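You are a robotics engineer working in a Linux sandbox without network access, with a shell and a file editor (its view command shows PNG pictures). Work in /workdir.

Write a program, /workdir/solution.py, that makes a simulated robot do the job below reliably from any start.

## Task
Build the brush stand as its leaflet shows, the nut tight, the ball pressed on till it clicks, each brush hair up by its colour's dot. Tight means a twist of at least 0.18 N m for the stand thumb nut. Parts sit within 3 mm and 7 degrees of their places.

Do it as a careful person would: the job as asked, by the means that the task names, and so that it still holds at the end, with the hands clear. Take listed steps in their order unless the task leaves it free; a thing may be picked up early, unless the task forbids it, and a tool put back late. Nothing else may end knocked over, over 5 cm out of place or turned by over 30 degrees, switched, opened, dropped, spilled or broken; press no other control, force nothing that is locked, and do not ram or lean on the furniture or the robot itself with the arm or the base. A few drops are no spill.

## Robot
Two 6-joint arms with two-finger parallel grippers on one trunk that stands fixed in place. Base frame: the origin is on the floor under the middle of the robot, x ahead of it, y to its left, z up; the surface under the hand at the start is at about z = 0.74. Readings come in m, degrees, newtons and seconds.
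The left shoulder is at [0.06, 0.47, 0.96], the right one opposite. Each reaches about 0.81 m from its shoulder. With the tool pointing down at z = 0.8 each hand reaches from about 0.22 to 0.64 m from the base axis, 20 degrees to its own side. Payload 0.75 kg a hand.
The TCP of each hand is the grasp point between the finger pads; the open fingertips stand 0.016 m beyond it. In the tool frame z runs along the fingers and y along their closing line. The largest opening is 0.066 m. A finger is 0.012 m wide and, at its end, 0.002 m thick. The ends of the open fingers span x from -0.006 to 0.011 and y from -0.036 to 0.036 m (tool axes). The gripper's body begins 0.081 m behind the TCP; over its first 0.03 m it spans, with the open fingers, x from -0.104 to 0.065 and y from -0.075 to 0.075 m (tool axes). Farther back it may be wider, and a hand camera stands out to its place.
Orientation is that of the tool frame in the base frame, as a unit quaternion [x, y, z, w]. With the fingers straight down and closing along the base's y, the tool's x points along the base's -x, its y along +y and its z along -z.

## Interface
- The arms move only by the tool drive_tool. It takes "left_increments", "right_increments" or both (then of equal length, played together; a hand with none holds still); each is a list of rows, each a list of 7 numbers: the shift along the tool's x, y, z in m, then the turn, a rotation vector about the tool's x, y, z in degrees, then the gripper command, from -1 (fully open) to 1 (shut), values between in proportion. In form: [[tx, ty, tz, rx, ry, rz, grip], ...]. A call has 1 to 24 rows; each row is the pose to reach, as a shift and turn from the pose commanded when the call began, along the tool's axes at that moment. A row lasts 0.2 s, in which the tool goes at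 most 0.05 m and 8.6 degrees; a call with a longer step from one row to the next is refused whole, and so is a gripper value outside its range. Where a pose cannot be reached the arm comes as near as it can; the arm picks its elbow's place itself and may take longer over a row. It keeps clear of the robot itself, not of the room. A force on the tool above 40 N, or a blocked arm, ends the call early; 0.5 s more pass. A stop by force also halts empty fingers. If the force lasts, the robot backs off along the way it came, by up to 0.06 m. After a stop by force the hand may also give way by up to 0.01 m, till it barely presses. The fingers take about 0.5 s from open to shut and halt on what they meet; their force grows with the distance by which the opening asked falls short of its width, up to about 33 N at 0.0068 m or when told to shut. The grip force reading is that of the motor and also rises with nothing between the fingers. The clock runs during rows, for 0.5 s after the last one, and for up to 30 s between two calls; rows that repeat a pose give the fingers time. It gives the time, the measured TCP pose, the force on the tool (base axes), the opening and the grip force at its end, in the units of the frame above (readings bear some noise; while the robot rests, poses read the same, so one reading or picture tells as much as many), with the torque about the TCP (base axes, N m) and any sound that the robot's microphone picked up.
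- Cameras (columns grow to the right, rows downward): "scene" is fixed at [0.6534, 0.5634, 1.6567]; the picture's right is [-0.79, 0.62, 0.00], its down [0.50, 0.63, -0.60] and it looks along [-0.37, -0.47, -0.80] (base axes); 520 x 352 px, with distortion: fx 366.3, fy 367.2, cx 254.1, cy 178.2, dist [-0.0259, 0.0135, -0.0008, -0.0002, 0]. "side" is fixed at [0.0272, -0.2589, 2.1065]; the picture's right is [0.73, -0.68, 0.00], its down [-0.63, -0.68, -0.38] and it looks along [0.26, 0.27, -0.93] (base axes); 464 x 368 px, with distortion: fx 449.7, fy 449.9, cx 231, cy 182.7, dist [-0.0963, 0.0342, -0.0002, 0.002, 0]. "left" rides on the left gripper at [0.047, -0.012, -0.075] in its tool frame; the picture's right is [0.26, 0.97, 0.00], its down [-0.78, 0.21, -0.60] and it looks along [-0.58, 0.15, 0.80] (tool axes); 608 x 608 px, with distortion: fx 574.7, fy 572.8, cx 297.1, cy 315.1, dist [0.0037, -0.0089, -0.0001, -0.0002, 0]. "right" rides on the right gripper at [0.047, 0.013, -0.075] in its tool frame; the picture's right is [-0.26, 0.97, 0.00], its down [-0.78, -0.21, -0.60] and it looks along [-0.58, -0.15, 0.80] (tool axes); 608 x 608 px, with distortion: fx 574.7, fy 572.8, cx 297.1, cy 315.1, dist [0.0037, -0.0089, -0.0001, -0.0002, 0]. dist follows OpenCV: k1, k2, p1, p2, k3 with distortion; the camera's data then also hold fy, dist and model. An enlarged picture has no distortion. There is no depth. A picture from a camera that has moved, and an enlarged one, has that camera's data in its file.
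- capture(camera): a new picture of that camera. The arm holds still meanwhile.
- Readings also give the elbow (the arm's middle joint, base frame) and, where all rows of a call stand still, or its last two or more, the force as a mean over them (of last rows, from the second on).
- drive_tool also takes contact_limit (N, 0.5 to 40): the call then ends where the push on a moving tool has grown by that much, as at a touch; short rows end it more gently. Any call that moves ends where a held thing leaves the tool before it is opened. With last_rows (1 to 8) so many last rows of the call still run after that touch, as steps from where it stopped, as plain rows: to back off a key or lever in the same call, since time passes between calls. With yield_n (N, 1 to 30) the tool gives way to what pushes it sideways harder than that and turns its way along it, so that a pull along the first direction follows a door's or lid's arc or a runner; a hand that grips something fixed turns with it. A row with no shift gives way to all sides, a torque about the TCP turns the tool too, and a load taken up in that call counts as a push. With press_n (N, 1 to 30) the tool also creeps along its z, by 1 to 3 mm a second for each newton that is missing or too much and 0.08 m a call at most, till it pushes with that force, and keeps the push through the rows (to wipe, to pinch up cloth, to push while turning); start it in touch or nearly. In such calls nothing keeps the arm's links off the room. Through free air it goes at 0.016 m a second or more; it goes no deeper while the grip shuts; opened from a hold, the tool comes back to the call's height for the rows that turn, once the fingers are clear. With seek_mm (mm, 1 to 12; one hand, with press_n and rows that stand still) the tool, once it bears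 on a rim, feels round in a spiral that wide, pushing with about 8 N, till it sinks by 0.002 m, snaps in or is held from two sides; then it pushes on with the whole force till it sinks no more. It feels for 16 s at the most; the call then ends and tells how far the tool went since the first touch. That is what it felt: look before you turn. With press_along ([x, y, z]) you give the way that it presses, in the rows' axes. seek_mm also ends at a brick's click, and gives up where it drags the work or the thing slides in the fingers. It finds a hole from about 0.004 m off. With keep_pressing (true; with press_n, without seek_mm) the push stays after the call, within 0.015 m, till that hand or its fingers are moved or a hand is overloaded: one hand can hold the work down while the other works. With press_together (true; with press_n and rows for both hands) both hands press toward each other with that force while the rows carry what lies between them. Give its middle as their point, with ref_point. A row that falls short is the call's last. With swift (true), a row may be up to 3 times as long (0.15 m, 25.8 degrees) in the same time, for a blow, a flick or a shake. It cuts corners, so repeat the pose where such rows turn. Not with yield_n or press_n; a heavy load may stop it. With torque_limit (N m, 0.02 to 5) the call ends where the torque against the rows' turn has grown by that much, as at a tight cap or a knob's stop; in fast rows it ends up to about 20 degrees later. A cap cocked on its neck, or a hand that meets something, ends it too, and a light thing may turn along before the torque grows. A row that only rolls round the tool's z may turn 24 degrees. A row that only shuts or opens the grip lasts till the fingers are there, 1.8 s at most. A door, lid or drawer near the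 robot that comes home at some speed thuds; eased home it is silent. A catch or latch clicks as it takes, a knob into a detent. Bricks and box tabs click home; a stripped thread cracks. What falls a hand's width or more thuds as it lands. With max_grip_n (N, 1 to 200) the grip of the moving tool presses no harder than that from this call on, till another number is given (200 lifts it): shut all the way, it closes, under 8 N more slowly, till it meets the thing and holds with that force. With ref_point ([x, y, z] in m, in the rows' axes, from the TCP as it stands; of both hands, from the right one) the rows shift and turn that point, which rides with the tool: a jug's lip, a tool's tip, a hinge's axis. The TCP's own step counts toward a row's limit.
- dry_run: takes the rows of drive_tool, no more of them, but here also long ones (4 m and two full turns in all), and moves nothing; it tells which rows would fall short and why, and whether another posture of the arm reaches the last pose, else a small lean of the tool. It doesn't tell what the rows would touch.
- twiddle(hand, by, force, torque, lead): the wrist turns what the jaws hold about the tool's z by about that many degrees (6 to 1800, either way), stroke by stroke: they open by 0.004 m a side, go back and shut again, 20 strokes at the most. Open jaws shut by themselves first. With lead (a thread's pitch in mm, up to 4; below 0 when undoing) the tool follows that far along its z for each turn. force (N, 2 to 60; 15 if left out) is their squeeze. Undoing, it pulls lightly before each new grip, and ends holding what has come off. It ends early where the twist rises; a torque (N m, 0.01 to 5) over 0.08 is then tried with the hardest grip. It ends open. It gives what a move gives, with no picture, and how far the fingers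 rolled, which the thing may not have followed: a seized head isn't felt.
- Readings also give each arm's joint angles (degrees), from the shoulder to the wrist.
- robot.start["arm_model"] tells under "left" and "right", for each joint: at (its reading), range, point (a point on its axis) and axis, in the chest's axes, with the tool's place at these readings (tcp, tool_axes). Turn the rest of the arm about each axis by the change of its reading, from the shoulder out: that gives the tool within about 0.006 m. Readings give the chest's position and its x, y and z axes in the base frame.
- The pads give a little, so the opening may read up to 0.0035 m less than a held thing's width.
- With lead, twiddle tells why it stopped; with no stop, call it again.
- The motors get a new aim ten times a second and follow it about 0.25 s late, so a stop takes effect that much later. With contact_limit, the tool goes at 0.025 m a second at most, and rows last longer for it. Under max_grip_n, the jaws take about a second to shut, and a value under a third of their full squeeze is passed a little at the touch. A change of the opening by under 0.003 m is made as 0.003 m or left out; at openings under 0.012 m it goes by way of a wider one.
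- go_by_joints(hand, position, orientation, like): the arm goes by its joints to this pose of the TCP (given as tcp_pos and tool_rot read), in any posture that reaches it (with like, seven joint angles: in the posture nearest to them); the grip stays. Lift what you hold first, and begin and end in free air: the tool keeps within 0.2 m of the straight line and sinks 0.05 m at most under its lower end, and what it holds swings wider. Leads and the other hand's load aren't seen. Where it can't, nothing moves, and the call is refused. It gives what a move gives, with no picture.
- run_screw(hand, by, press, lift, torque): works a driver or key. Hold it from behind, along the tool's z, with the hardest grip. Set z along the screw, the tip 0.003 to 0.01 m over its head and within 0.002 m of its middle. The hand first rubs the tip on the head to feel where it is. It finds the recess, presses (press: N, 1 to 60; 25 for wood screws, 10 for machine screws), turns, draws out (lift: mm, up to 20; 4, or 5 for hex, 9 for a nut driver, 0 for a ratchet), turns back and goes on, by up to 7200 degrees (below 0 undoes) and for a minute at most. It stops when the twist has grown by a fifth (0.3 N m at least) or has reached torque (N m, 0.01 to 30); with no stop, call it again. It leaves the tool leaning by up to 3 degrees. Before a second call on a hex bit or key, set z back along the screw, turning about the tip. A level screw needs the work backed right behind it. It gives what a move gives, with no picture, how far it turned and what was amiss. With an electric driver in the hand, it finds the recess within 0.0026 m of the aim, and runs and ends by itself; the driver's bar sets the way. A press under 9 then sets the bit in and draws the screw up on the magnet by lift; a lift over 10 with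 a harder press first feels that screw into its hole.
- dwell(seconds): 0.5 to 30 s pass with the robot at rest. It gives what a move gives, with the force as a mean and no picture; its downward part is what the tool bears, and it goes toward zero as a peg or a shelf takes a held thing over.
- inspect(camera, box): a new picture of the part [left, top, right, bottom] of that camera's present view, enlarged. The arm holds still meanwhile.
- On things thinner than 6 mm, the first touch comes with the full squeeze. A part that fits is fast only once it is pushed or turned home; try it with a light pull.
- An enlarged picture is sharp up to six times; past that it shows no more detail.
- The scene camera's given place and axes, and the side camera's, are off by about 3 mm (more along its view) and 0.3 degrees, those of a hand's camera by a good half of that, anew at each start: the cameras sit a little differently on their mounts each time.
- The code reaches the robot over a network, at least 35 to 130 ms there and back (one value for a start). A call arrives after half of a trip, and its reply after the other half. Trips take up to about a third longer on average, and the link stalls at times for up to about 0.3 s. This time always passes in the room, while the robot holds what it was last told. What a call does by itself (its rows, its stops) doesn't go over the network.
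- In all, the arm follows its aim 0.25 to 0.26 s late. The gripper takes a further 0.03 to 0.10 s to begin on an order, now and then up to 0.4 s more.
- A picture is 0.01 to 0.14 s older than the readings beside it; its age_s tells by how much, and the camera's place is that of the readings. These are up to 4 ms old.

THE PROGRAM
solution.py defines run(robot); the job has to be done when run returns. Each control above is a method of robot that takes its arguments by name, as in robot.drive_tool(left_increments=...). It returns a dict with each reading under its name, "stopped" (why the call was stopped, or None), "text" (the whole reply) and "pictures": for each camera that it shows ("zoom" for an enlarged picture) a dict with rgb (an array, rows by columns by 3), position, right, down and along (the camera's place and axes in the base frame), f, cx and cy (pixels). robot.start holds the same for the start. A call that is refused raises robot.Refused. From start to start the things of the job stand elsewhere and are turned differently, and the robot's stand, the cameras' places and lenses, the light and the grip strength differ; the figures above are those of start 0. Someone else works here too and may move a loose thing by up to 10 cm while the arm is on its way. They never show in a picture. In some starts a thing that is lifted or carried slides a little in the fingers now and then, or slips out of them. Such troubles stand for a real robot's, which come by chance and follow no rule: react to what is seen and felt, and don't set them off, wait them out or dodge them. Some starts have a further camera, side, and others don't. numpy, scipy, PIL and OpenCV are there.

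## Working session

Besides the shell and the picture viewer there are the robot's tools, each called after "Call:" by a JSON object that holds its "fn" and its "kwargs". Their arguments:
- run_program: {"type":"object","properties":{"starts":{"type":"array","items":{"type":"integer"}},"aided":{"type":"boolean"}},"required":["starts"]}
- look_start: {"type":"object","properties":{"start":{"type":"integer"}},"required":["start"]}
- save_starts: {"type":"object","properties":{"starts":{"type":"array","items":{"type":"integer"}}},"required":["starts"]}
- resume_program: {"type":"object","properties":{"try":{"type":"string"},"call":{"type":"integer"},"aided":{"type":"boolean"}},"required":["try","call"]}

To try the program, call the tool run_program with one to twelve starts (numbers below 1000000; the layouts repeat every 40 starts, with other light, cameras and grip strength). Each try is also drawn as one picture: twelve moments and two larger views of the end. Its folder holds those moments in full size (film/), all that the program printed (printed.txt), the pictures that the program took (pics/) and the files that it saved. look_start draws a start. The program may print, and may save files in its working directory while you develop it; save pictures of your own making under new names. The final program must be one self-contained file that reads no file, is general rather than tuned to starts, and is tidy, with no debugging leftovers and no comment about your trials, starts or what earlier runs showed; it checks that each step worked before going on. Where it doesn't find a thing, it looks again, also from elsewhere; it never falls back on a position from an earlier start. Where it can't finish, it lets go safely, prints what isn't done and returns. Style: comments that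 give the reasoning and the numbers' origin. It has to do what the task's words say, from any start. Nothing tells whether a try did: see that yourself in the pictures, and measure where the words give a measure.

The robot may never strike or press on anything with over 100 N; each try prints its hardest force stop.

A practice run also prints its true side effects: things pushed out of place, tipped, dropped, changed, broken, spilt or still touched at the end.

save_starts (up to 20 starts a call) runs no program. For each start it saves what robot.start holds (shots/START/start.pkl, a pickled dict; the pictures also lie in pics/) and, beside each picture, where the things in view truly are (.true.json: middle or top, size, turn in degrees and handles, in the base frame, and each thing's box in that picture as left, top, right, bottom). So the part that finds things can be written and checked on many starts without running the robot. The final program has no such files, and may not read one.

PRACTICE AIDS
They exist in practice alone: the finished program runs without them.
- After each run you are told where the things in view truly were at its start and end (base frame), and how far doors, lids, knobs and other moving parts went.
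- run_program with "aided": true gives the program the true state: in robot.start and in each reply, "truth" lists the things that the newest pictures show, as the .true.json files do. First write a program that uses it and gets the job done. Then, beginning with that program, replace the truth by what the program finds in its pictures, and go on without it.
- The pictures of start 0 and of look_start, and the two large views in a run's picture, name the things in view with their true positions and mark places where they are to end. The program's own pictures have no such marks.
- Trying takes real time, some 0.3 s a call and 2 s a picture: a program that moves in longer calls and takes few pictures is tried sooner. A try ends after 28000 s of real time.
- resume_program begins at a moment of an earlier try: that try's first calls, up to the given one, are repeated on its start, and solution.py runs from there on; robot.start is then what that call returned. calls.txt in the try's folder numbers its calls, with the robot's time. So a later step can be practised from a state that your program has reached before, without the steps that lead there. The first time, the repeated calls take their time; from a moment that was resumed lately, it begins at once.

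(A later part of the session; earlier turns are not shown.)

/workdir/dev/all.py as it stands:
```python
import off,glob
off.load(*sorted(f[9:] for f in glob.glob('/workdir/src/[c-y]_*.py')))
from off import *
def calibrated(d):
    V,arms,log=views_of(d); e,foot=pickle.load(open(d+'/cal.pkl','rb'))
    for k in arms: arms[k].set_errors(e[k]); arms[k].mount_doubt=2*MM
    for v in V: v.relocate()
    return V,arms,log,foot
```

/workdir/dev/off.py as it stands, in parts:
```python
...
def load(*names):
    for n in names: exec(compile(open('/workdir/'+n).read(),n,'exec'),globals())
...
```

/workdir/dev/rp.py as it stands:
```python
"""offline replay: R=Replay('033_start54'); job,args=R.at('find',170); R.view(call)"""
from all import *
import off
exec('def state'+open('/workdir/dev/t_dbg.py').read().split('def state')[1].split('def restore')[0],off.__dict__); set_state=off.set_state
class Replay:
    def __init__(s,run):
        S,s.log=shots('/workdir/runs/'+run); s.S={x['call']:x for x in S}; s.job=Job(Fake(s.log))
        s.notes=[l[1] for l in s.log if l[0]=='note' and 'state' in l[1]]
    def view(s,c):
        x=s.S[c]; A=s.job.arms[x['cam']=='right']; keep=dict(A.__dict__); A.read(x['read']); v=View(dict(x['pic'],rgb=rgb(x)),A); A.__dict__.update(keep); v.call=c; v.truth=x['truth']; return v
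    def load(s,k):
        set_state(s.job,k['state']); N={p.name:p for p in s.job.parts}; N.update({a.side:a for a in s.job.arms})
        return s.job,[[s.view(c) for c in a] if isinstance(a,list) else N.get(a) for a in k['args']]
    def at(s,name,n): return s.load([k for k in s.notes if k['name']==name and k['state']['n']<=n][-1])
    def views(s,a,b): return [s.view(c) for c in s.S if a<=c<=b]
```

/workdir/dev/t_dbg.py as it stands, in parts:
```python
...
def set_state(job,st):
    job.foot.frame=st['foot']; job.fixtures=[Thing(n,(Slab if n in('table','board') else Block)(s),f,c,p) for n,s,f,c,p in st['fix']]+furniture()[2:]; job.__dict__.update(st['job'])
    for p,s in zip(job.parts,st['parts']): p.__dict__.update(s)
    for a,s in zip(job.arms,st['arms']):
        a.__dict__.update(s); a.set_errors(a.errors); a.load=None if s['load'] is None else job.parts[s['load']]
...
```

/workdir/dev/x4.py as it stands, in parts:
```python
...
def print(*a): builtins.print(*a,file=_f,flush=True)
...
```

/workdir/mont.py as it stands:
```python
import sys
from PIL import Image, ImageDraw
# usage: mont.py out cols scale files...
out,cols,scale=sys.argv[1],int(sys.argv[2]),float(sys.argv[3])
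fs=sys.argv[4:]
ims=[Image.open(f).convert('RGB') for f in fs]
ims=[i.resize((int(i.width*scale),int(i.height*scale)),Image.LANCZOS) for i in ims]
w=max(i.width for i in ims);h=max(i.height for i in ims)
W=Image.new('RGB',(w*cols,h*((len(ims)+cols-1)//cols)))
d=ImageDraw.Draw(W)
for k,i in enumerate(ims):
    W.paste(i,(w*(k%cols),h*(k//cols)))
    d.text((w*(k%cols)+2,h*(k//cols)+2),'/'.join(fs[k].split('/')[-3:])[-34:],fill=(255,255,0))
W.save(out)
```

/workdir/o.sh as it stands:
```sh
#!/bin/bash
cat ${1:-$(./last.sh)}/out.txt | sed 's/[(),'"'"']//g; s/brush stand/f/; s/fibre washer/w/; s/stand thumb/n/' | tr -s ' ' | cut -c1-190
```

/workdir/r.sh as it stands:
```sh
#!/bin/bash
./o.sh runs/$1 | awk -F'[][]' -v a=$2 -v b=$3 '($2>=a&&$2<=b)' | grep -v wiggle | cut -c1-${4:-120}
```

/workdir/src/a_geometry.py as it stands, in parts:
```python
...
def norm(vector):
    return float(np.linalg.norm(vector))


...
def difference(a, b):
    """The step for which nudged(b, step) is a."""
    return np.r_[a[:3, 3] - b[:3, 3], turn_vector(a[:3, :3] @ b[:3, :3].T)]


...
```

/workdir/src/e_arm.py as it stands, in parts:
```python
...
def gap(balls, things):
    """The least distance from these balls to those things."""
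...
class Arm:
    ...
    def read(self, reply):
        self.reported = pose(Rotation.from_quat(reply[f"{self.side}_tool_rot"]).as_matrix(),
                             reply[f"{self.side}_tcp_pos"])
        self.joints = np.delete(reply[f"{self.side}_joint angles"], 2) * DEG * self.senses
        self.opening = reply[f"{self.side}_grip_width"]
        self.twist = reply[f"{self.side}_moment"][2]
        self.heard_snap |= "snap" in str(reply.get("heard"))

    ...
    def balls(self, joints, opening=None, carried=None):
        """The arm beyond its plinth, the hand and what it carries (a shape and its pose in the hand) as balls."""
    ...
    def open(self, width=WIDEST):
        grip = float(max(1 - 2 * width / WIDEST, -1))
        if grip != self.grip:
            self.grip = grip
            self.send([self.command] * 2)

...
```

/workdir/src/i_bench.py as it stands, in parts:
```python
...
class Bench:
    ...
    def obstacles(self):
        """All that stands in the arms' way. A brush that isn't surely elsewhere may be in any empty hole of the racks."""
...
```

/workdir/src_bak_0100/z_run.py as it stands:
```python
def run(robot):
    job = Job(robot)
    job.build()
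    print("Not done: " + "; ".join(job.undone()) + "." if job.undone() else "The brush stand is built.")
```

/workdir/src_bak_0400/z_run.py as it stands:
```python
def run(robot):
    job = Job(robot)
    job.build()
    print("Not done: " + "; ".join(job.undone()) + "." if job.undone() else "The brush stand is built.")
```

```bash
cd /workdir && sed -n 291,540p src/j_job.py; cat src/z_run.py
```

```text
                                 and (thing is part or apart(frame) > 0.12))

        def apart(frame):
            return norm((frame - part.frame)[:2, 3])

        if part.doubtful:
            self.locate(part)
        neighbours = [brush for brush in self.others(part) if brush.slender and apart(brush.frame) < 0.12]
        while any(stance.needs(part, part.frame) for stance in wanted):
            choice = [part, *sorted(neighbours, key=lambda brush: apart(brush.frame))]
            if not (move := next(filter(None, map(move_off, choice)), None)):
                raise Trouble(f"the {part.name} is in the way")
            move[0].part.fitted = False
            self.carry(*move)
            if move[0].part is part:
                return
            neighbours.remove(move[0].part)

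    def bring_forward(self, part):
        """Move a part out from behind the post, if the stand will bar the way to it by the time of its turn."""
        def handy(frame):
            with self.supposing({other: self.place_of(other) for other in self.stack[:self.stack.index(part)]} | {part: frame}):
                return len(self.plan(part) or ()) == 2

        if part.frame is not None and not handy(part.frame):
            self.locate(part)
            if not handy(part.frame) and (move := self.any_move(part, handy)):
                self.foot_doubtful = True
                self.carry(*move)

    def fit(self, part, make_way=True):
        """Bring a part to its place, by way of halts if need be. If it may not make way for itself, it may have to wait."""
        if self.foot_doubtful:
            self.locate_stand()
        part.fitted = False
        for _ in range(6):
            if part.doubtful or part.frame is None:
                self.locate(part)
            if not self.in_place(part):
                if move := self.plan(part):
                    self.carry(*move)
                elif not make_way:
                    return
                else:
                    move, blockers = self.blockers(part)
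                    if not any([self.persist(self.set_aside, other, move, tries=2) for other in blockers]):
                        break
            if self.in_place(part):
                part.fitted, part.doubtful = True, False
                if not part.slender:
                    self.centre(part)
                return
        raise Trouble(f"the {part.name} does not get to its place")

    # -- the nut and the ball

    def stroke(self, arm, angle, pieces=1):
        """Grip, turn about the post, open and turn back. The greatest twist read on the way is returned."""
        back, twists = [arm.aim], []
        arm.shut()
        for _ in range(pieces):
            back += (path := arm.arc(arm.aim, self.foot.middle, angle / pieces))
            arm.follow(path, rest=0)
            twists.append(arm.twist)
        arm.open(self.nut.width + 10 * MM)
        arm.follow(back[-2::-1])
        return max(twists)

    def follow_nut(self, arm, grip, doubt=(1e-5, 1e-5, 2 * MM)):
        """See where the strokes have dragged the stand and how high the nut is on it, and go to this grip on the nut."""
        view = arm.look()
        fit = self.fit_disc(self.guide, [view], 3 * MM)
        if fit.support < 0.35:
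            raise Trouble("the stand has moved")
        self.move_stand(shifted(self.foot.frame, (fit.frame - self.guide.frame)[:3, 3]))
        self.guide.frame = fit.frame
        self.centre(self.guide)
        self.measure(self.nut, [view], 2 * MM, doubt)
        arm.slide(shifted(grip, self.nut.frame[:3, 3]))

    def run_down(self, arm):
        """Turn the nut in long strokes to within a millimetre of the washer; its 5.6 turns take 24 of them."""
        arm.follow(arm.arc(arm.aim, self.foot.middle, 42 * DEG))
        grip = shifted(arm.aimed, -self.nut.frame[:3, 3] - 0.5 * MM * Z)
        # The first picture fixes where the rod is as seen from here, so that the others give the nut's height.
        self.follow_nut(arm, grip, (2 * MM, 2 * MM, 1e-5))
        for _ in range(36):
            height = (self.nut.frame - self.place_of(self.nut))[2, 3]
            if height < 1 * MM or self.stroke(arm, -84 * DEG) > TIGHT and height < 2 * MM:
                return
            self.follow_nut(arm, grip)
        raise Trouble("the nut does not run down its thread")

    def tighten(self):
        """Screw the nut down. The arms can't point straight down at the post, so the hand swings round it.

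        The full grip slips on the nut at 0.2 to 0.3 N m, which makes it a torque wrench. The twist
        is read at rest, when it has already eased by a fifth, so a reading of TIGHT is on the safe side.
        """
        self.nut.doubtful = True
        self.fit(self.nut)
        stance = self.stance_at(self.nut, self.nut.slants, 42 * DEG)
        arm, firm = stance.arm, 0
        self.approach(stance)
        self.run_down(arm)
        # A long slip would walk the fingers off the nut, so the last strokes are short.
        # The swing to where they begin shows what the joints' friction alone reads as.
        arm.follow(arm.arc(arm.aim, self.foot.middle, -24 * DEG))
        friction, grip = max(arm.twist, 0), shifted(arm.aimed, -self.nut.frame[:3, 3])
        for _ in range(36):
            self.follow_nut(arm, grip)
            firm += self.stroke(arm, -36 * DEG, 3) - friction >= TIGHT
            if firm == 5:
                break
        self.tight = firm > 1
        self.let_go(arm, stance.opening)
        self.nut.frame = self.place_of(self.nut)
        self.foot_doubtful = True
        if not self.tight:
            raise Trouble("the nut does not read as tight")

    def true_up(self):
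        """Tightening drags the discs round as far as their play goes; turn the holes back over the dots."""
        for tries_left in (2, 1, 0):
            self.locate_stand()
            skew = wrap(heading(self.guide.frame[:, 0]) - heading(self.foot.frame[:, 0]), 45 * DEG)
            if abs(skew) < 1.5 * DEG or not tries_left:
                return
            # Only nearly level fingers fit between the disc and the nut's rim.
            stance = self.stance_at(self.guide, (75, 72), 12 * DEG, shallow=True)
            self.approach(stance)
            # The clamped discs creep after the fingers by about 1.3 degrees a stroke; the nut stays.
            for _ in range(round(abs(skew) / (1.3 * DEG))):
                self.stroke(stance.arm, -math.copysign(9 * DEG, skew))
            self.let_go(stance.arm, stance.opening)
            self.centre(self.guide)

    def press_ball(self):
        """Press with the shut fingertips on the ball's top, for between the pads it slips at 10 N."""
        stance = self.stance_at(self.ball, self.ball.slants[1:])
        arm = stance.arm
        top = apply(self.place_of(self.ball), (self.ball.shape.height + self.ball.drop) * Z)
        touch = pose((stance.frame @ stance.hold)[:3, :3], top) @ pose(position=(-FINGER_MIDDLE - 5 * MM, 0, -FINGER_TIP))
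        arm.other.park()
        arm.travel(stance.above)
        arm.slide(shifted(touch, 12 * MM * Z))
        arm.shut()
        arm.slide(shifted(touch, 6 * MM * Z))
        arm.move_to(touch)
        # Push fits take up to 25 N, the joints' friction some more, and the robot stops at 40 N.
        for push in range(7, 36, 4):
            if not any(arm.heard_snap for arm in self.arms):
                arm.follow([arm.aim], push=push)
        self.clicked = any(arm.heard_snap for arm in self.arms)
        arm.move_by(12 * MM * Z)
        self.let_go(arm, stance.opening)
        self.measure(self.ball, [arm.look()], 2 * MM)
        self.centre(self.ball)
        if not self.clicked:
            raise Trouble("the ball does not click")

    def review(self):
        """Look the stand over; a brush that doesn't show where it was left is looked for."""
        self.locate_stand()
        views = self.views_round([apply(self.foot.frame, ROD_TOP * Z)], 0.1, [])
        for brush in self.brushes:
            if brush.fitted and likeness(brush, brush.frame, views, self.others(brush)) < 0.3:
                brush.fitted, brush.doubtful = False, True
                self.locate(brush)
                brush.fitted = self.in_place(brush)

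    # -- keeping going

    def lift_clear(self, arm):
        arm.move_by(headroom(arm.load, arm.tool @ arm.in_hand, self.obstacles()) * Z)

    def set_down_below(self, arm):
        lowest = apply(arm.tool @ arm.in_hand, arm.load.shape.skin)[:, 2].min()
        arm.move_by((TABLE - lowest) * Z, contact_limit=6)

    def recover(self):
        """Put back what a hand holds, and get the hands clear."""
        for arm in self.arms:
            arm.read(self.robot.dwell(seconds=1.0))
            if self.board is not None and gap(arm.balls(arm.joints, carried=arm.carried), self.stand()) < 25 * MM:
                self.foot_doubtful = True
            for way_out in (self.lift_clear, self.put_down) * 3 + (self.set_down_below,):
                if arm.load and arm.holds(arm.load):
                    with contextlib.suppress(*self.mishaps):
                        way_out(arm)
            with contextlib.suppress(*self.mishaps):
                if arm.load or gap(arm.balls(arm.joints), self.obstacles()) < 15 * MM:
                    self.let_go(arm, arm.load.width + 8 * MM if arm.load else arm.opening + 8 * MM * (arm.grip == 1))

    def persist(self, step, *arguments, tries=6):
        """Do a step; after a trouble, look again and begin it anew. False if it never works."""
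        for attempt in range(tries):
            try:
                if attempt == 2 and self.board is not None:
                    # Something else may have been moved into the way.
                    self.take_stock()
                step(*arguments)
                return True
            except self.mishaps as trouble:
                self.trouble = trouble
                self.recover()
        return False

    def fit_brushes(self):
        # The racks are on the right, so the holes far from that arm are filled while the near ones are still empty.
        shoulder = self.arms[1].shoulder
        for make_way in (False, True, True, True):
            loose, waiting = [brush for brush in self.brushes if not brush.fitted], []
            for due in sorted(loose, key=lambda brush: -norm(self.place_of(brush)[:3, 3] - shoulder)):
                # Each brush leaves room and a free hole behind, so those that had to wait get another turn.
                waiting = [brush for brush in (due, *waiting) if self.persist(self.fit, brush, make_way, tries=3) and not brush.fitted]
            if loose:
                self.persist(self.review, tries=2)

    def build(self):
        if not self.persist(self.survey, tries=3):
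            return
        for part in self.stack[3:]:
            self.persist(self.bring_forward, part, tries=2)
        if not all(self.persist(self.fit, part) for part in self.stack[:-1]):
            return
        self.persist(self.tighten, tries=4)
        self.persist(self.true_up, tries=2)
        if self.persist(self.fit, self.ball):
            self.persist(self.press_ball)
        self.persist(self.locate_stand, tries=2)
        self.fit_brushes()
        for arm in self.arms:
            self.persist(arm.park, tries=2)

    def undone(self):
        return ([f"the {part.name} is not in its place" for part in self.parts if not part.fitted]
                + ["the nut is not tight"] * (not self.tight) + ["the ball has not clicked"] * (not self.clicked))


def run(robot):
    job = Job(robot)
    job.build()
    if job.undone():
        print(f"Not done: {'; '.join(job.undone())}. The last trouble: {job.trouble}.")
    else:
        print("The brush stand is built.")
```

```bash
cd /workdir && ./r.sh 052_start185 76 160; echo; ./r.sh 052_start189 820 900
```

```text
[77] FIND cpu 29 missing [] []
[77] survey [566.11 61.75]
[77] PLAN long sleeve left slant 55 shallow strain 6.6 0.3 crowd 3.7 0.0 cpu 1
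[77] PLAN guide disc left slant 35 strain 0.2 0.0 crowd 0.0 0.1 cpu 0
[77] PLAN washer left slant 35 strain 0.3 0.0 crowd 0.0 1.6 cpu 1
[77] PLAN thumb nut left slant 35 strain 0.3 0.0 crowd 0.0 0.1 cpu 0
[77] PLAN LAST RESORT ball right askew 0.03 strain 0.8 crowd 2.9 cpu 24
[87] confirm ball True 0.72 lean 0 at [-42 -184 11] cpu 4
[87] PLAN LAST RESORT ball right askew -0.02 strain 1.0 crowd 3.1 cpu 22
[90] measure 0.86/90 lean 0 at [-42 -185 9] h -137.7
[93] measure 0.87/180 lean 0 at [-41 -184 8] h -138.9
[94] STOPPED drive_tool stopped in row 5 right hand: the force on the tool passed its limit at 49 N the readings are fro
[94] TROUBLE in approach : stopped in row 5 right hand: the force on the tool passed its limit at 49 N the readings are 
[98] DONE recover
[98] PLAN LAST RESORT ball right askew -0.03 strain 0.5 crowd 3.0 cpu 21
[107] confirm ball True 0.78 lean 0 at [-42 -184 11] cpu 4
[107] PLAN LAST RESORT ball right askew -0.02 strain 0.6 crowd 3.0 cpu 22
[111] measure 0.92/90 lean 0 at [-42 -184 10] h -136.9
[113] STOPPED drive_tool stopped in row 6 right hand: the force on the tool passed its limit at 40 N the readings are fr
[113] TROUBLE in approach : stopped in row 6 right hand: the force on the tool passed its limit at 40 N the readings are
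[117] DONE recover
[129] locate_stand 0.82 [566.29 61.69]
[129] holes [err [-1.1 -0.4 0.1] lean 0 yaw 11.0/T011 err [-0.7 -0.1 0.3] lean 0 yaw -32.8/T0-33] 0.1
[137] confirm drip dish True 0.72 err [0.2 -0.3 -0.5] lean 0 yaw 1.2/T00 cpu 2
[137] PLAN drip dish left slant 50 strain 0.5 0.3 crowd 0.0 0.0 cpu 0
[142] measure 0.78/281 err [0.5 -0.4 -0.6] lean 0 yaw -0.4/T00 h -14.6
[145] measure 0.74/482 err [0.6 -0.6 -0.4] lean 0 yaw -0.5/T00 h -14.4
[148] STOPPED drive_tool stopped in row 7 left hand: the held thing left the tool; the commanded pose is now the measure
[148] TROUBLE in pick : stopped in row 7 left hand: the held thing left the tool; the commanded pose is now the measured
[152] DONE recover

[828] confirm ball True 0.75 lean 49 at [-205 -220 1] cpu 3
[828] PLAN ball right slant -50 strain 0.1 0.2 crowd 0.7 0.0 HALT [ 0.335 -0.174] lean 0 cpu 3
[831] measure 0.80/90 lean 49 at [-204 -220 -1] h -144.4
[834] measure 0.84/180 lean 49 at [-204 -220 -1] h -144.4
[837] picked 22.3 [33.0]
[839] watch 0.92/50 [ 0.3 -0. 0.4] [ 0.2 -1.3 2.1] lean 2 at [-145 -287 41]
[841] home_in 1 [ 1. -0.2 0.2]
[842] watch 0.95/44 [-0.8 -0. -1.1] [-0. -5.2 -0.2] lean 5 at [-146 -286 13]
[862] STOPPED drive_tool stopped in row 5 right hand: the force on the tool passed its limit at 40 N the readings are fr
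[862] TROUBLE in home_in : stopped in row 5 right hand: the force on the tool passed its limit at 40 N the readings are 
[869] watch 0.98/50 [0.4 0.3 1. ] [0.1 4.3 0.7] lean 45 at [-144 -286 44]
[871] home_in 1 [ 1. -0.6 -0.6]
[872] watch 0.90/49 [ 0. -0.7 -0.5] [-0.1 -0.4 0.2] lean 49 at [-146 -286 16]
[873] lower True 1 calls -0.3 [-138.3 -286.7]
[876] measure 0.86/90 lean 49 at [-147 -285 10] h -133.7
[878] DONE recover
[887] confirm ball True 0.77 lean 49 at [-147 -285 12] cpu 3
[887] PLAN ball right slant -20 strain 0.3 0.2 crowd 0.0 0.0 HALT [ 0.335 -0.174] lean 0 cpu 2
[890] measure 0.87/90 lean 49 at [-146 -285 11] h -132.6
[893] measure 0.87/180 lean 49 at [-146 -285 11] h -132.4
[896] picked 22.3 [32.8]
[899] watch 0.89/47 [ 0.5 0.3 -0. ] [ 0.1 2.2 -1. ] lean 2 at [-146 -288 40]
```

```bash
cd /workdir && ls runs/052_start185/ | head -20; ls runs/052_start185/pics | sed -n 38,60p; sed -n 88,96p runs/052_start185/calls.txt | cut -c1-300
```

```text
calls.txt
dbg_0081_confirm.jpg
dbg_0084_confirm.jpg
dbg_0087_confirm.jpg
dbg_0090_measure.jpg
dbg_0093_measure.jpg
dbg_0102_confirm.jpg
dbg_0105_confirm.jpg
dbg_0107_confirm.jpg
dbg_0111_measure.jpg
dbg_0131_confirm.jpg
dbg_0135_confirm.jpg
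dbg_0137_confirm.jpg
dbg_0142_measure.jpg
dbg_0145_measure.jpg
dbg_0156_confirm.jpg
dbg_0159_confirm.jpg
dbg_0161_confirm.jpg
dbg_0165_measure.jpg
dbg_0168_measure.jpg
041_left.png
044_left.json
044_left.png
046_left.json
046_left.png
048_left.json
048_left.png
054_right.json
054_right.png
056_right.json
056_right.png
059_right.json
059_right.png
061_right.json
061_right.png
064_right.json
064_right.png
066_right.json
066_right.png
069_right.json
069_right.png
071_right.json
071_right.png
88 192.6 s drive_tool
89 197.5 s drive_tool
90 197.6 s capture
91 198.6 s drive_tool
92 200.6 s drive_tool
93 200.6 s capture
94 202.2 s drive_tool
95 203.7 s dwell
96 205.3 s dwell
```

```bash
cd /workdir && python mont.py /tmp/m.png 3 0.7 runs/052_start185/dbg_00{81,84,87}_confirm.jpg runs/052_start185/dbg_00{90,93}_measure.jpg runs/052_start185/dbg_0111_measure.jpg; cat > /tmp/a.py <<'E'
import pickle,numpy as np
for run,rng in (('052_start185',range(88,116)),('052_start189',range(836,866))):
    log=pickle.load(open('/workdir/runs/%s/log.pkl'%run,'rb'))
    calls=[l for l in log if l[0]!='note']
    for n in rng:
        l=calls[n]; r=l[2]
        print(n,l[0],np.round(r['right_tcp_pos'],4),r['right_wrist_force'],r['right_moment'],r['right_grip_width'],r['right_joint angles'])
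E
./py /tmp/a.py
```

```text
88 drive_tool [ 0.4287 -0.1719  0.9148] [-6.7, -5.4, -0.1] [0.15, -0.02, -0.02] 0.048 [38.9, 17.0, 0.0, 97.2, 0.0, 49.7, 4.9]
89 drive_tool [ 0.5255 -0.1191  0.8291] [-14.8, -10.0, 5.9] [0.15, -0.37, -0.02] 0.048 [36.2, 58.4, 0.0, 38.9, 2.5, 83.1, 56.3]Traceback (most recent call last):
  File "/tmp/a.py", line 7, in <module>
    print(n,l[0],np.round(r['right_tcp_pos'],4),r['right_wrist_force'],r['right_moment'],r['right_grip_width'],r['right_joint angles'])
                          ~^^^^^^^^^^^^^^^^^
KeyError: 'right_tcp_pos'
```

View /tmp/m.png

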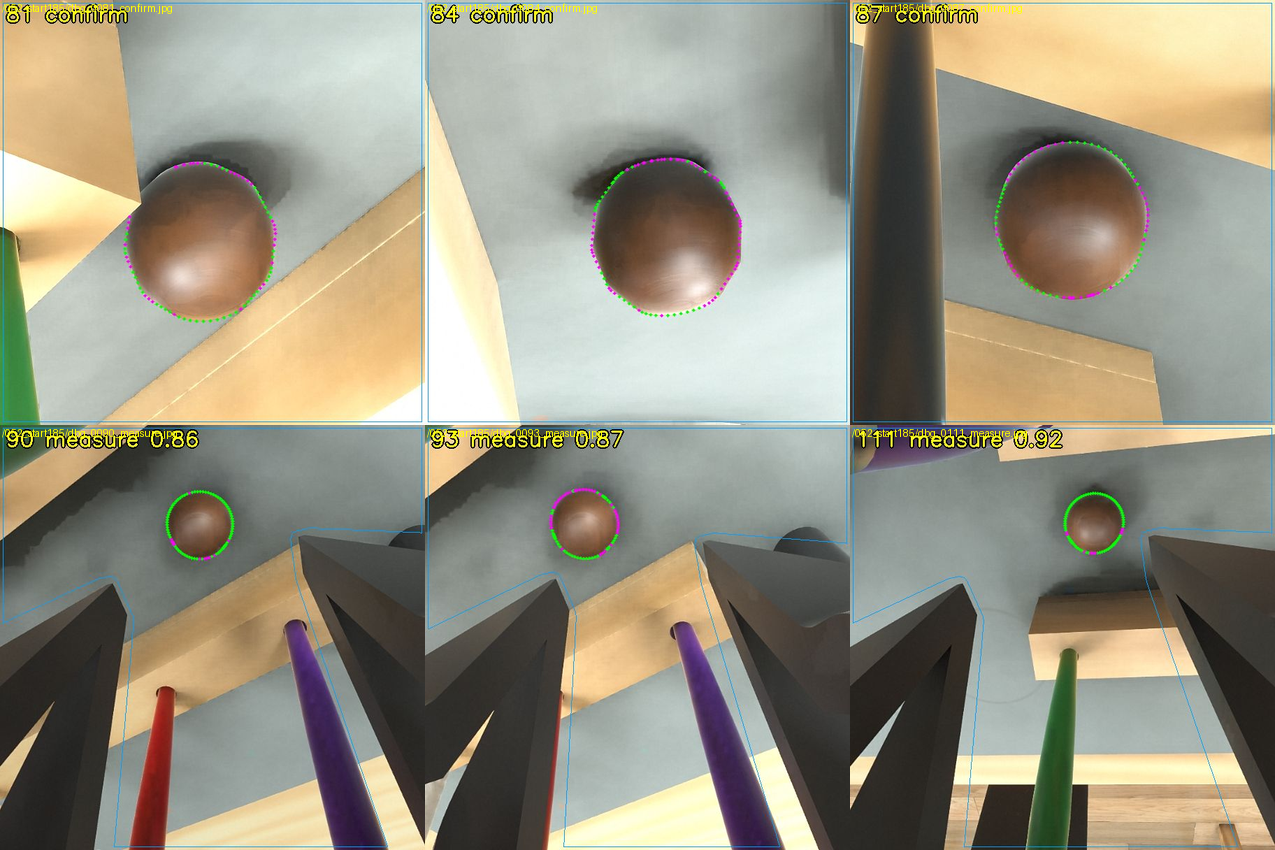

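```bash
cd /workdir && cat > /tmp/a.py <<'E'
from rp import *
for run,rng,at in (('052_start185',list(range(88,96))+list(range(108,115)),90),('052_start189',range(834,866),840)):
    R=Replay(run); job,_=R.at('approach',at); A=job.arms[1]
    calls=[l for l in R.log if l[0]!='note']
    for n in rng:
        l=calls[n]; r=l[2]
        if 'right_tcp_pos' not in r: continue
        A.read(r); b=A.balls(A.joints)
        g=sorted((round(gap(b,[t])*1e3,1),t.name,round(gap(b[b[:,3]>0],[t])*1e3,1)) for t in job.obstacles())[:3]
        print(n,np.round(r['right_tcp_pos'],4),r['right_wrist_force'],r['right_grip_width'],(difference(A.tool,A.tool)[:0]),g)
E
./py /tmp/a.py | sed 's/np.float64//g'
```

```text
88 [ 0.4287 -0.1719  0.9148] [-6.7, -5.4, -0.1] 0.048 [] [((32.0), 'black brush', 1000.0), ((32.0), 'orange brush', (38.1)), ((64.2), 'green brush', 1000.0)]
89 [ 0.5255 -0.1191  0.8291] [-14.8, -10.0, 5.9] 0.048 [] [((3.4), 'purple brush', (3.4)), ((4.9), 'green brush', (4.9)), ((5.0), 'black brush', (5.0))]
91 [ 0.5251 -0.1179  0.829 ] [-3.3, -3.5, 8.0] 0.0381 [] [((2.1), 'purple brush', (2.1)), ((4.3), 'black brush', (4.3)), ((6.4), 'green brush', (6.4))]
92 [ 0.5312 -0.1093  0.8261] [4.3, 5.0, 31.8] 0.0381 [] [((-5.0), 'purple brush', (-5.0)), ((6.7), 'black brush', (6.7)), ((10.8), 'green brush', (10.8))]
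94 [ 0.532  -0.1084  0.8265] [-1.7, -2.0, 2.4] 0.0381 [] [((-4.5), 'purple brush', (-4.5)), ((6.8), 'black brush', (6.8)), ((10.8), 'green brush', (10.8))]
95 [ 0.5319 -0.1084  0.8265] [-5.9, -5.0, 2.2] 0.0381 [] [((-4.5), 'purple brush', (-4.5)), ((6.8), 'black brush', (6.8)), ((10.8), 'green brush', (10.8))]
108 [ 0.4274 -0.1729  0.919 ] [-3.7, -4.0, 0.7] 0.048 [] [((33.2), 'black brush', 1000.0), ((34.2), 'orange brush', (44.8)), ((65.9), 'green brush', 1000.0)]
109 [ 0.5011 -0.1308  0.9775] [-14.4, -10.9, -4.4] 0.048 [] [((28.4), 'black brush', 1000.0), ((37.8), 'green brush', 1000.0), ((177.1), 'deck', (177.1))]
110 [ 0.5249 -0.1151  0.8495] [0.9, 1.1, 26.1] 0.048 [] [((-1.7), 'purple brush', (-1.7)), ((7.0), 'red brush', (8.4)), ((8.2), 'green brush', (8.2))]
112 [ 0.5258 -0.1144  0.8495] [6.3, 4.6, 26.6] 0.0381 [] [((-1.9), 'purple brush', (-1.9)), ((6.9), 'green brush', (6.9)), ((10.0), 'red brush', (11.4))]
113 [ 0.5304 -0.1062  0.8514] [3.7, 3.5, 3.5] 0.0381 [] [((-5.5), 'purple brush', (-5.5)), ((3.9), 'green brush', (3.9)), ((11.8), 'red brush', (11.8))]
114 [ 0.53   -0.1057  0.8515] [4.4, 4.5, 3.0] 0.0381 [] [((-5.5), 'purple brush', (-5.5)), ((4.0), 'green brush', (4.0)), ((12.1), 'red brush', (12.1))]
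835 [ 0.2746 -0.1134  0.7623] [0.6, 1.2, 3.8] 0.031 [] [((1.1), 'table', (60.9)), ((4.0), 'ball', 1000.0), ((5.9), 'green brush', (5.9))]
836 [ 0.2746 -0.1138  0.7622] [-0.4, 2.1, 4.5] 0.0223 [] [((-0.6), 'ball', 1000.0), ((1.9), 'table', (61.7)), ((6.0), 'green brush', (6.0))]
837 [ 0.2741 -0.1138  0.7918] [0.1, 0.2, -6.7] 0.0223 [] [((8.1), 'green brush', (8.1)), ((10.9), 'ball', 1000.0), ((17.4), 'deck', (17.4))]
838 [ 0.3277 -0.1729  0.8024] [-4.2, -10.4, 4.0] 0.0223 [] [((24.3), 'green brush', (24.3)), ((30.3), 'near rack', (48.2)), ((30.8), 'deck', (30.8))]
840 [ 0.3247 -0.1697  0.7877] [-3.9, -9.8, 3.2] 0.0223 [] [((14.7), 'table', (14.7)), ((18.3), 'board', (23.5)), ((26.0), 'green brush', (26.0))]
841 [ 0.3271 -0.1719  0.7746] [-3.9, -6.6, 5.7] 0.0223 [] [((2.4), 'table', (2.4)), ((5.0), 'board', (15.2)), ((24.3), 'green brush', (24.3))]
843 [ 0.324  -0.1689  0.7866] [-3.5, -9.7, 4.6] 0.0223 [] [((1.5), 'table', (1.5)), ((16.6), 'board', (16.6)), ((25.7), 'deck', (25.7))]
844 [ 0.3279 -0.1691  0.7785] [-3.9, -6.7, 13.4] 0.0223 [] [((-7.1), 'table', (-7.1)), ((9.7), 'board', (12.7)), ((23.9), 'near rack', (23.9))]
845 [ 0.3239 -0.1721  0.7815] [5.4, 10.6, -8.9] 0.0223 [] [((-5.1), 'table', (-5.1)), ((13.1), 'board', (13.6)), ((24.9), 'deck', (24.9))]
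846 [ 0.3274 -0.1703  0.7787] [-6.3, -10.9, 18.7] 0.0223 [] [((-7.1), 'table', (-7.1)), ((10.2), 'board', (12.1)), ((25.1), 'ball', (25.1))]
847 [ 0.3249 -0.1724  0.7789] [5.0, 11.1, -8.6] 0.0223 [] [((-7.8), 'table', (-7.8)), ((9.8), 'board', (12.6)), ((24.7), 'ball', (24.7))]
848 [ 0.3287 -0.1709  0.7787] [-6.7, -12.0, 21.1] 0.0223 [] [((-7.6), 'table', (-7.6)), ((9.4), 'board', (11.5)), ((23.6), 'near rack', (23.6))]
849 [ 0.3237 -0.1736  0.7787] [4.9, 10.5, -8.9] 0.0223 [] [((-7.8), 'table', (-7.8)), ((9.8), 'board', (12.6)), ((24.7), 'ball', (24.7))]
850 [ 0.329  -0.1708  0.7785] [-7.9, -13.7, 24.7] 0.0223 [] [((-6.6), 'table', (-6.6)), ((10.0), 'board', (11.0)), ((23.1), 'near rack', (23.1))]
851 [ 0.3249 -0.1726  0.7785] [4.6, 9.5, -6.1] 0.0223 [] [((-7.9), 'table', (-7.9)), ((9.5), 'board', (11.6)), ((24.0), 'ball', (24.0))]
852 [ 0.3291 -0.1705  0.778 ] [-9.0, -16.4, 27.0] 0.0223 [] [((-7.4), 'table', (-7.4)), ((9.3), 'board', (10.7)), ((22.8), 'near rack', (22.8))]
853 [ 0.3248 -0.1726  0.7783] [4.9, 8.0, -4.8] 0.0223 [] [((-7.5), 'table', (-7.5)), ((9.8), 'board', (11.5)), ((24.2), 'ball', (24.2))]
854 [ 0.3284 -0.1707  0.7779] [-8.5, -14.3, 27.9] 0.0223 [] [((-7.4), 'table', (-7.4)), ((8.8), 'board', (10.4)), ((23.0), 'near rack', (23.0))]
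855 [ 0.3251 -0.172   0.7787] [3.3, 7.2, -0.7] 0.0223 [] [((-7.2), 'table', (-7.2)), ((10.4), 'board', (11.0)), ((24.4), 'ball', (24.4))]
856 [ 0.3288 -0.1707  0.778 ] [-7.3, -14.5, 31.6] 0.0223 [] [((-7.4), 'table', (-7.4)), ((9.0), 'board', (10.7)), ((23.6), 'near rack', (23.6))]
857 [ 0.3252 -0.1719  0.7789] [3.5, 8.4, -1.0] 0.0223 [] [((-7.8), 'table', (-7.8)), ((10.6), 'board', (10.9)), ((24.1), 'ball', (24.1))]
858 [ 0.3289 -0.1702  0.7781] [-9.2, -17.3, 32.2] 0.0223 [] [((-6.7), 'table', (-6.7)), ((9.7), 'board', (10.2)), ((23.1), 'near rack', (23.1))]
859 [ 0.3251 -0.1719  0.7786] [3.4, 6.1, 1.9] 0.0223 [] [((-7.8), 'table', (-7.8)), ((10.1), 'board', (11.0)), ((23.8), 'ball', (23.8))]
860 [ 0.3287 -0.1703  0.7778] [-8.6, -17.0, 34.1] 0.0223 [] [((-7.1), 'table', (-7.1)), ((9.3), 'board', (10.2)), ((23.0), 'near rack', (23.0))]
861 [ 0.3252 -0.1717  0.779 ] [4.3, 6.2, 4.2] 0.0223 [] [((-7.1), 'table', (-7.1)), ((10.6), 'board', (11.2)), ((24.1), 'ball', (24.1))]
862 [ 0.3285 -0.1701  0.778 ] [-0.1, 0.5, 1.7] 0.0223 [] [((-7.4), 'table', (-7.4)), ((9.3), 'board', (10.9)), ((24.2), 'near rack', (24.2))]
863 [ 0.3285 -0.1701  0.778 ] [0.3, 1.4, 0.1] 0.0223 [] [((-7.4), 'table', (-7.4)), ((9.3), 'board', (10.9)), ((24.2), 'near rack', (24.2))]
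864 [ 0.3285 -0.1701  0.778 ] [0.3, 0.5, -0.1] 0.0223 [] [((-7.4), 'table', (-7.4)), ((9.3), 'board', (10.9)), ((24.2), 'near rack', (24.2))]
865 [ 0.3298 -0.1681  0.7872] [2.3, 4.5, -7.8] 0.0223 [] [((2.0), 'table', (2.0)), ((12.3), 'board', (12.3)), ((23.5), 'green brush', (23.5))]
```

```bash
cd /workdir && cat > /tmp/a.py <<'E'
from rp import *
import glob,collections,gc
D=collections.defaultdict(list); G=[]
for f in sorted(glob.glob('/workdir/runs/052_start*/log.pkl')+glob.glob('/workdir/runs/048_start*/log.pkl')+glob.glob('/workdir/runs/047_start*/log.pkl')):
    run=f.split('/')[-2]; R=Replay(run)
    for k in R.notes:
        if k['name'] in('measure','watch','let_go','travel','lower','place'):
            set_state(R.job,k['state'])
            for A in R.job.arms:
                D[k['name']].append((round(norm(difference(A.tool,A.aimed)[:3])*1e3,1),run,k['state']['n']))
                if k['name'] in('let_go','place','measure'):
                    b=A.balls(A.joints); b=b[b[:,3]>0]
                    g=min((round(gap(b,[t])*1e3,1),t.name) for t in R.job.obstacles())
                    if g[0]<8: G.append((*g,run,k['state']['n'],k['name'],A.load and A.load.name or k['args'][0]))
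    del R; gc.collect()
for k,v in D.items(): print(k,len(v),np.percentile([x[0] for x in v],[50,90,99,99.7]),sorted(set(v))[-8:])
for g in sorted(set(G),key=lambda g:g[0])[:70]: print(g)
E
./py /tmp/a.py | sed 's/np.float64//g'
```

```text
measure 4670 [1.7 3.2 4.9 5.9] [(6.3, '052_start190', 1062), (6.5, '052_start190', 1038), (6.6, '047_start131', 468), (8.7, '047_start125', 1375), (8.7, '052_start190', 1298), (10.0, '052_start185', 90), (32.1, '052_start185', 111), (41.0, '052_start185', 93)]
place 928 [1.5    2.8    4.4    5.0095] [(4.5, '052_start186', 430), (4.5, '052_start189', 1530), (4.7, '052_start189', 1324), (4.9, '052_start189', 1416), (4.9, '052_start190', 1373), (5.4, '052_start189', 972), (6.0, '052_start189', 1289), (6.7, '052_start189', 865)]
watch 1928 [1.8    3.5    5.7    6.7438] [(6.7, '052_start186', 350), (6.7, '052_start190', 1379), (6.9, '048_start143', 361), (7.7, '047_start132', 1021), (7.7, '052_start153', 1009), (8.3, '047_start131', 824), (8.7, '047_start125', 1358), (8.7, '047_start125', 1366)]
lower 918 [1.6    3.     4.783  5.7747] [(5.4, '048_start138', 851), (5.4, '048_start143', 1209), (5.4, '052_start190', 1351), (5.6, '052_start189', 1505), (5.7, '052_start189', 1573), (6.0, '052_start185', 928), (6.2, '052_start185', 1106), (8.7, '047_start125', 1366)]
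let_go 1056 [2.     3.9    6.545  8.8835] [(8.3, '052_start185', 1153), (8.7, '047_start125', 1371), (8.7, '047_start167', 1009), (8.8, '052_start189', 1386), (8.9, '048_start143', 1222), (9.5, '052_start189', 1254), (10.0, '047_start135', 1071), (16.6, '048_start140', 97)]
((-5.5), 'purple brush', '052_start185', 115, 'let_go', 'right')
((-5.0), 'purple brush', '052_start185', 93, 'measure', 'ball')
((-4.7), 'orange brush', '052_start189', 873, 'let_go', 'ball')
((-4.5), 'purple brush', '052_start185', 96, 'let_go', 'right')
((-3.2), 'black brush', '052_start189', 876, 'measure', 'ball')
((-3.2), 'black brush', '052_start189', 876, 'let_go', 'right')
((-2.4), 'board', '047_start131', 160, 'let_go', 'short sleeve')
((-1.8), 'green brush', '052_start185', 953, 'measure', 'ball')
((-1.7), 'purple brush', '052_start185', 111, 'measure', 'ball')
((-1.6), 'green brush', '052_start185', 960, 'place', 'ball')
((-1.0), 'red brush', '048_start143', 902, 'measure', 'ball')
((-0.8), 'green brush', '052_start185', 956, 'measure', 'ball')
((-0.2), 'purple brush', '052_start186', 96, 'place', 'ball')
((-0.0), 'purple brush', '052_start186', 92, 'measure', 'ball')
((0.1), 'purple brush', '052_start185', 312, 'place', 'long sleeve')
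((0.1), 'purple brush', '048_start140', 97, 'let_go', 'right')
((0.4), 'green brush', '048_start143', 144, 'measure', 'short sleeve')
((1.3), 'purple brush', '048_start140', 92, 'measure', 'ball')
((1.4), 'foot', '052_start188', 145, 'measure', 'short sleeve')
((1.6), 'blue brush', '048_start143', 167, 'let_go', 'short sleeve')
((1.9), 'white brush', '047_start125', 159, 'place', 'short sleeve')
((1.9), 'white brush', '047_start135', 96, 'place', 'ball')
((2.0), 'table', '052_start189', 865, 'place', 'ball')
((2.1), 'yellow brush', '047_start135', 89, 'measure', 'ball')
((2.7), 'white brush', '047_start125', 156, 'measure', 'short sleeve')
((2.7), 'red brush', '048_start143', 905, 'measure', 'ball')
((3.0), 'purple brush', '052_start152', 788, 'measure', 'ball')
((3.3), 'purple brush', '052_start188', 149, 'place', 'short sleeve')
((3.4), 'purple brush', '052_start185', 90, 'measure', 'ball')
((3.4), 'blue brush', '052_start189', 1196, 'let_go', 'white brush')
((3.6), 'purple brush', '052_start186', 89, 'measure', 'ball')
((3.8), 'orange brush', '052_start189', 1200, 'measure', 'white brush')
((3.8), 'orange brush', '052_start189', 1200, 'let_go', 'right')
((4.1), 'purple brush', '052_start153', 802, 'measure', 'ball')
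((4.1), 'deck', '047_start131', 163, 'measure', 'short sleeve')
((4.4), 'purple brush', '047_start167', 91, 'measure', 'long sleeve')
((4.6), 'purple brush', '048_start140', 89, 'measure', 'ball')
((4.8), 'foot', '047_start132', 215, 'measure', 'short sleeve')
((4.9), 'purple brush', '052_start186', 190, 'measure', 'short sleeve')
((4.9), 'foot', '052_start188', 142, 'measure', 'short sleeve')
((5.3), 'foot', '047_start132', 218, 'measure', 'short sleeve')
((5.3), 'purple brush', '052_start152', 791, 'place', 'ball')
((5.6), 'red brush', '048_start143', 909, 'place', 'ball')
((5.7), 'purple brush', '052_start153', 799, 'measure', 'ball')
((6.3), 'purple brush', '047_start167', 95, 'place', 'long sleeve')
((6.3), 'table', '048_start140', 913, 'let_go', 'ball')
((6.5), 'green brush', '048_start140', 129, 'measure', 'ball')
((6.6), 'purple brush', '047_start136', 986, 'place', 'ball')
((6.6), 'green brush', '052_start189', 149, 'measure', 'short sleeve')
((6.6), 'foot', '052_start190', 88, 'measure', 'ball')
((6.8), 'yellow brush', '047_start125', 153, 'measure', 'short sleeve')
((6.8), 'socket disc', '048_start139', 261, 'measure', 'long sleeve')
((7.0), 'purple brush', '052_start189', 1439, 'let_go', 'red brush')
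((7.2), 'green brush', '052_start186', 193, 'measure', 'short sleeve')
((7.6), 'red brush', '047_start136', 980, 'measure', 'ball')
((7.9), 'guide disc', '047_start167', 881, 'measure', 'ball')
```

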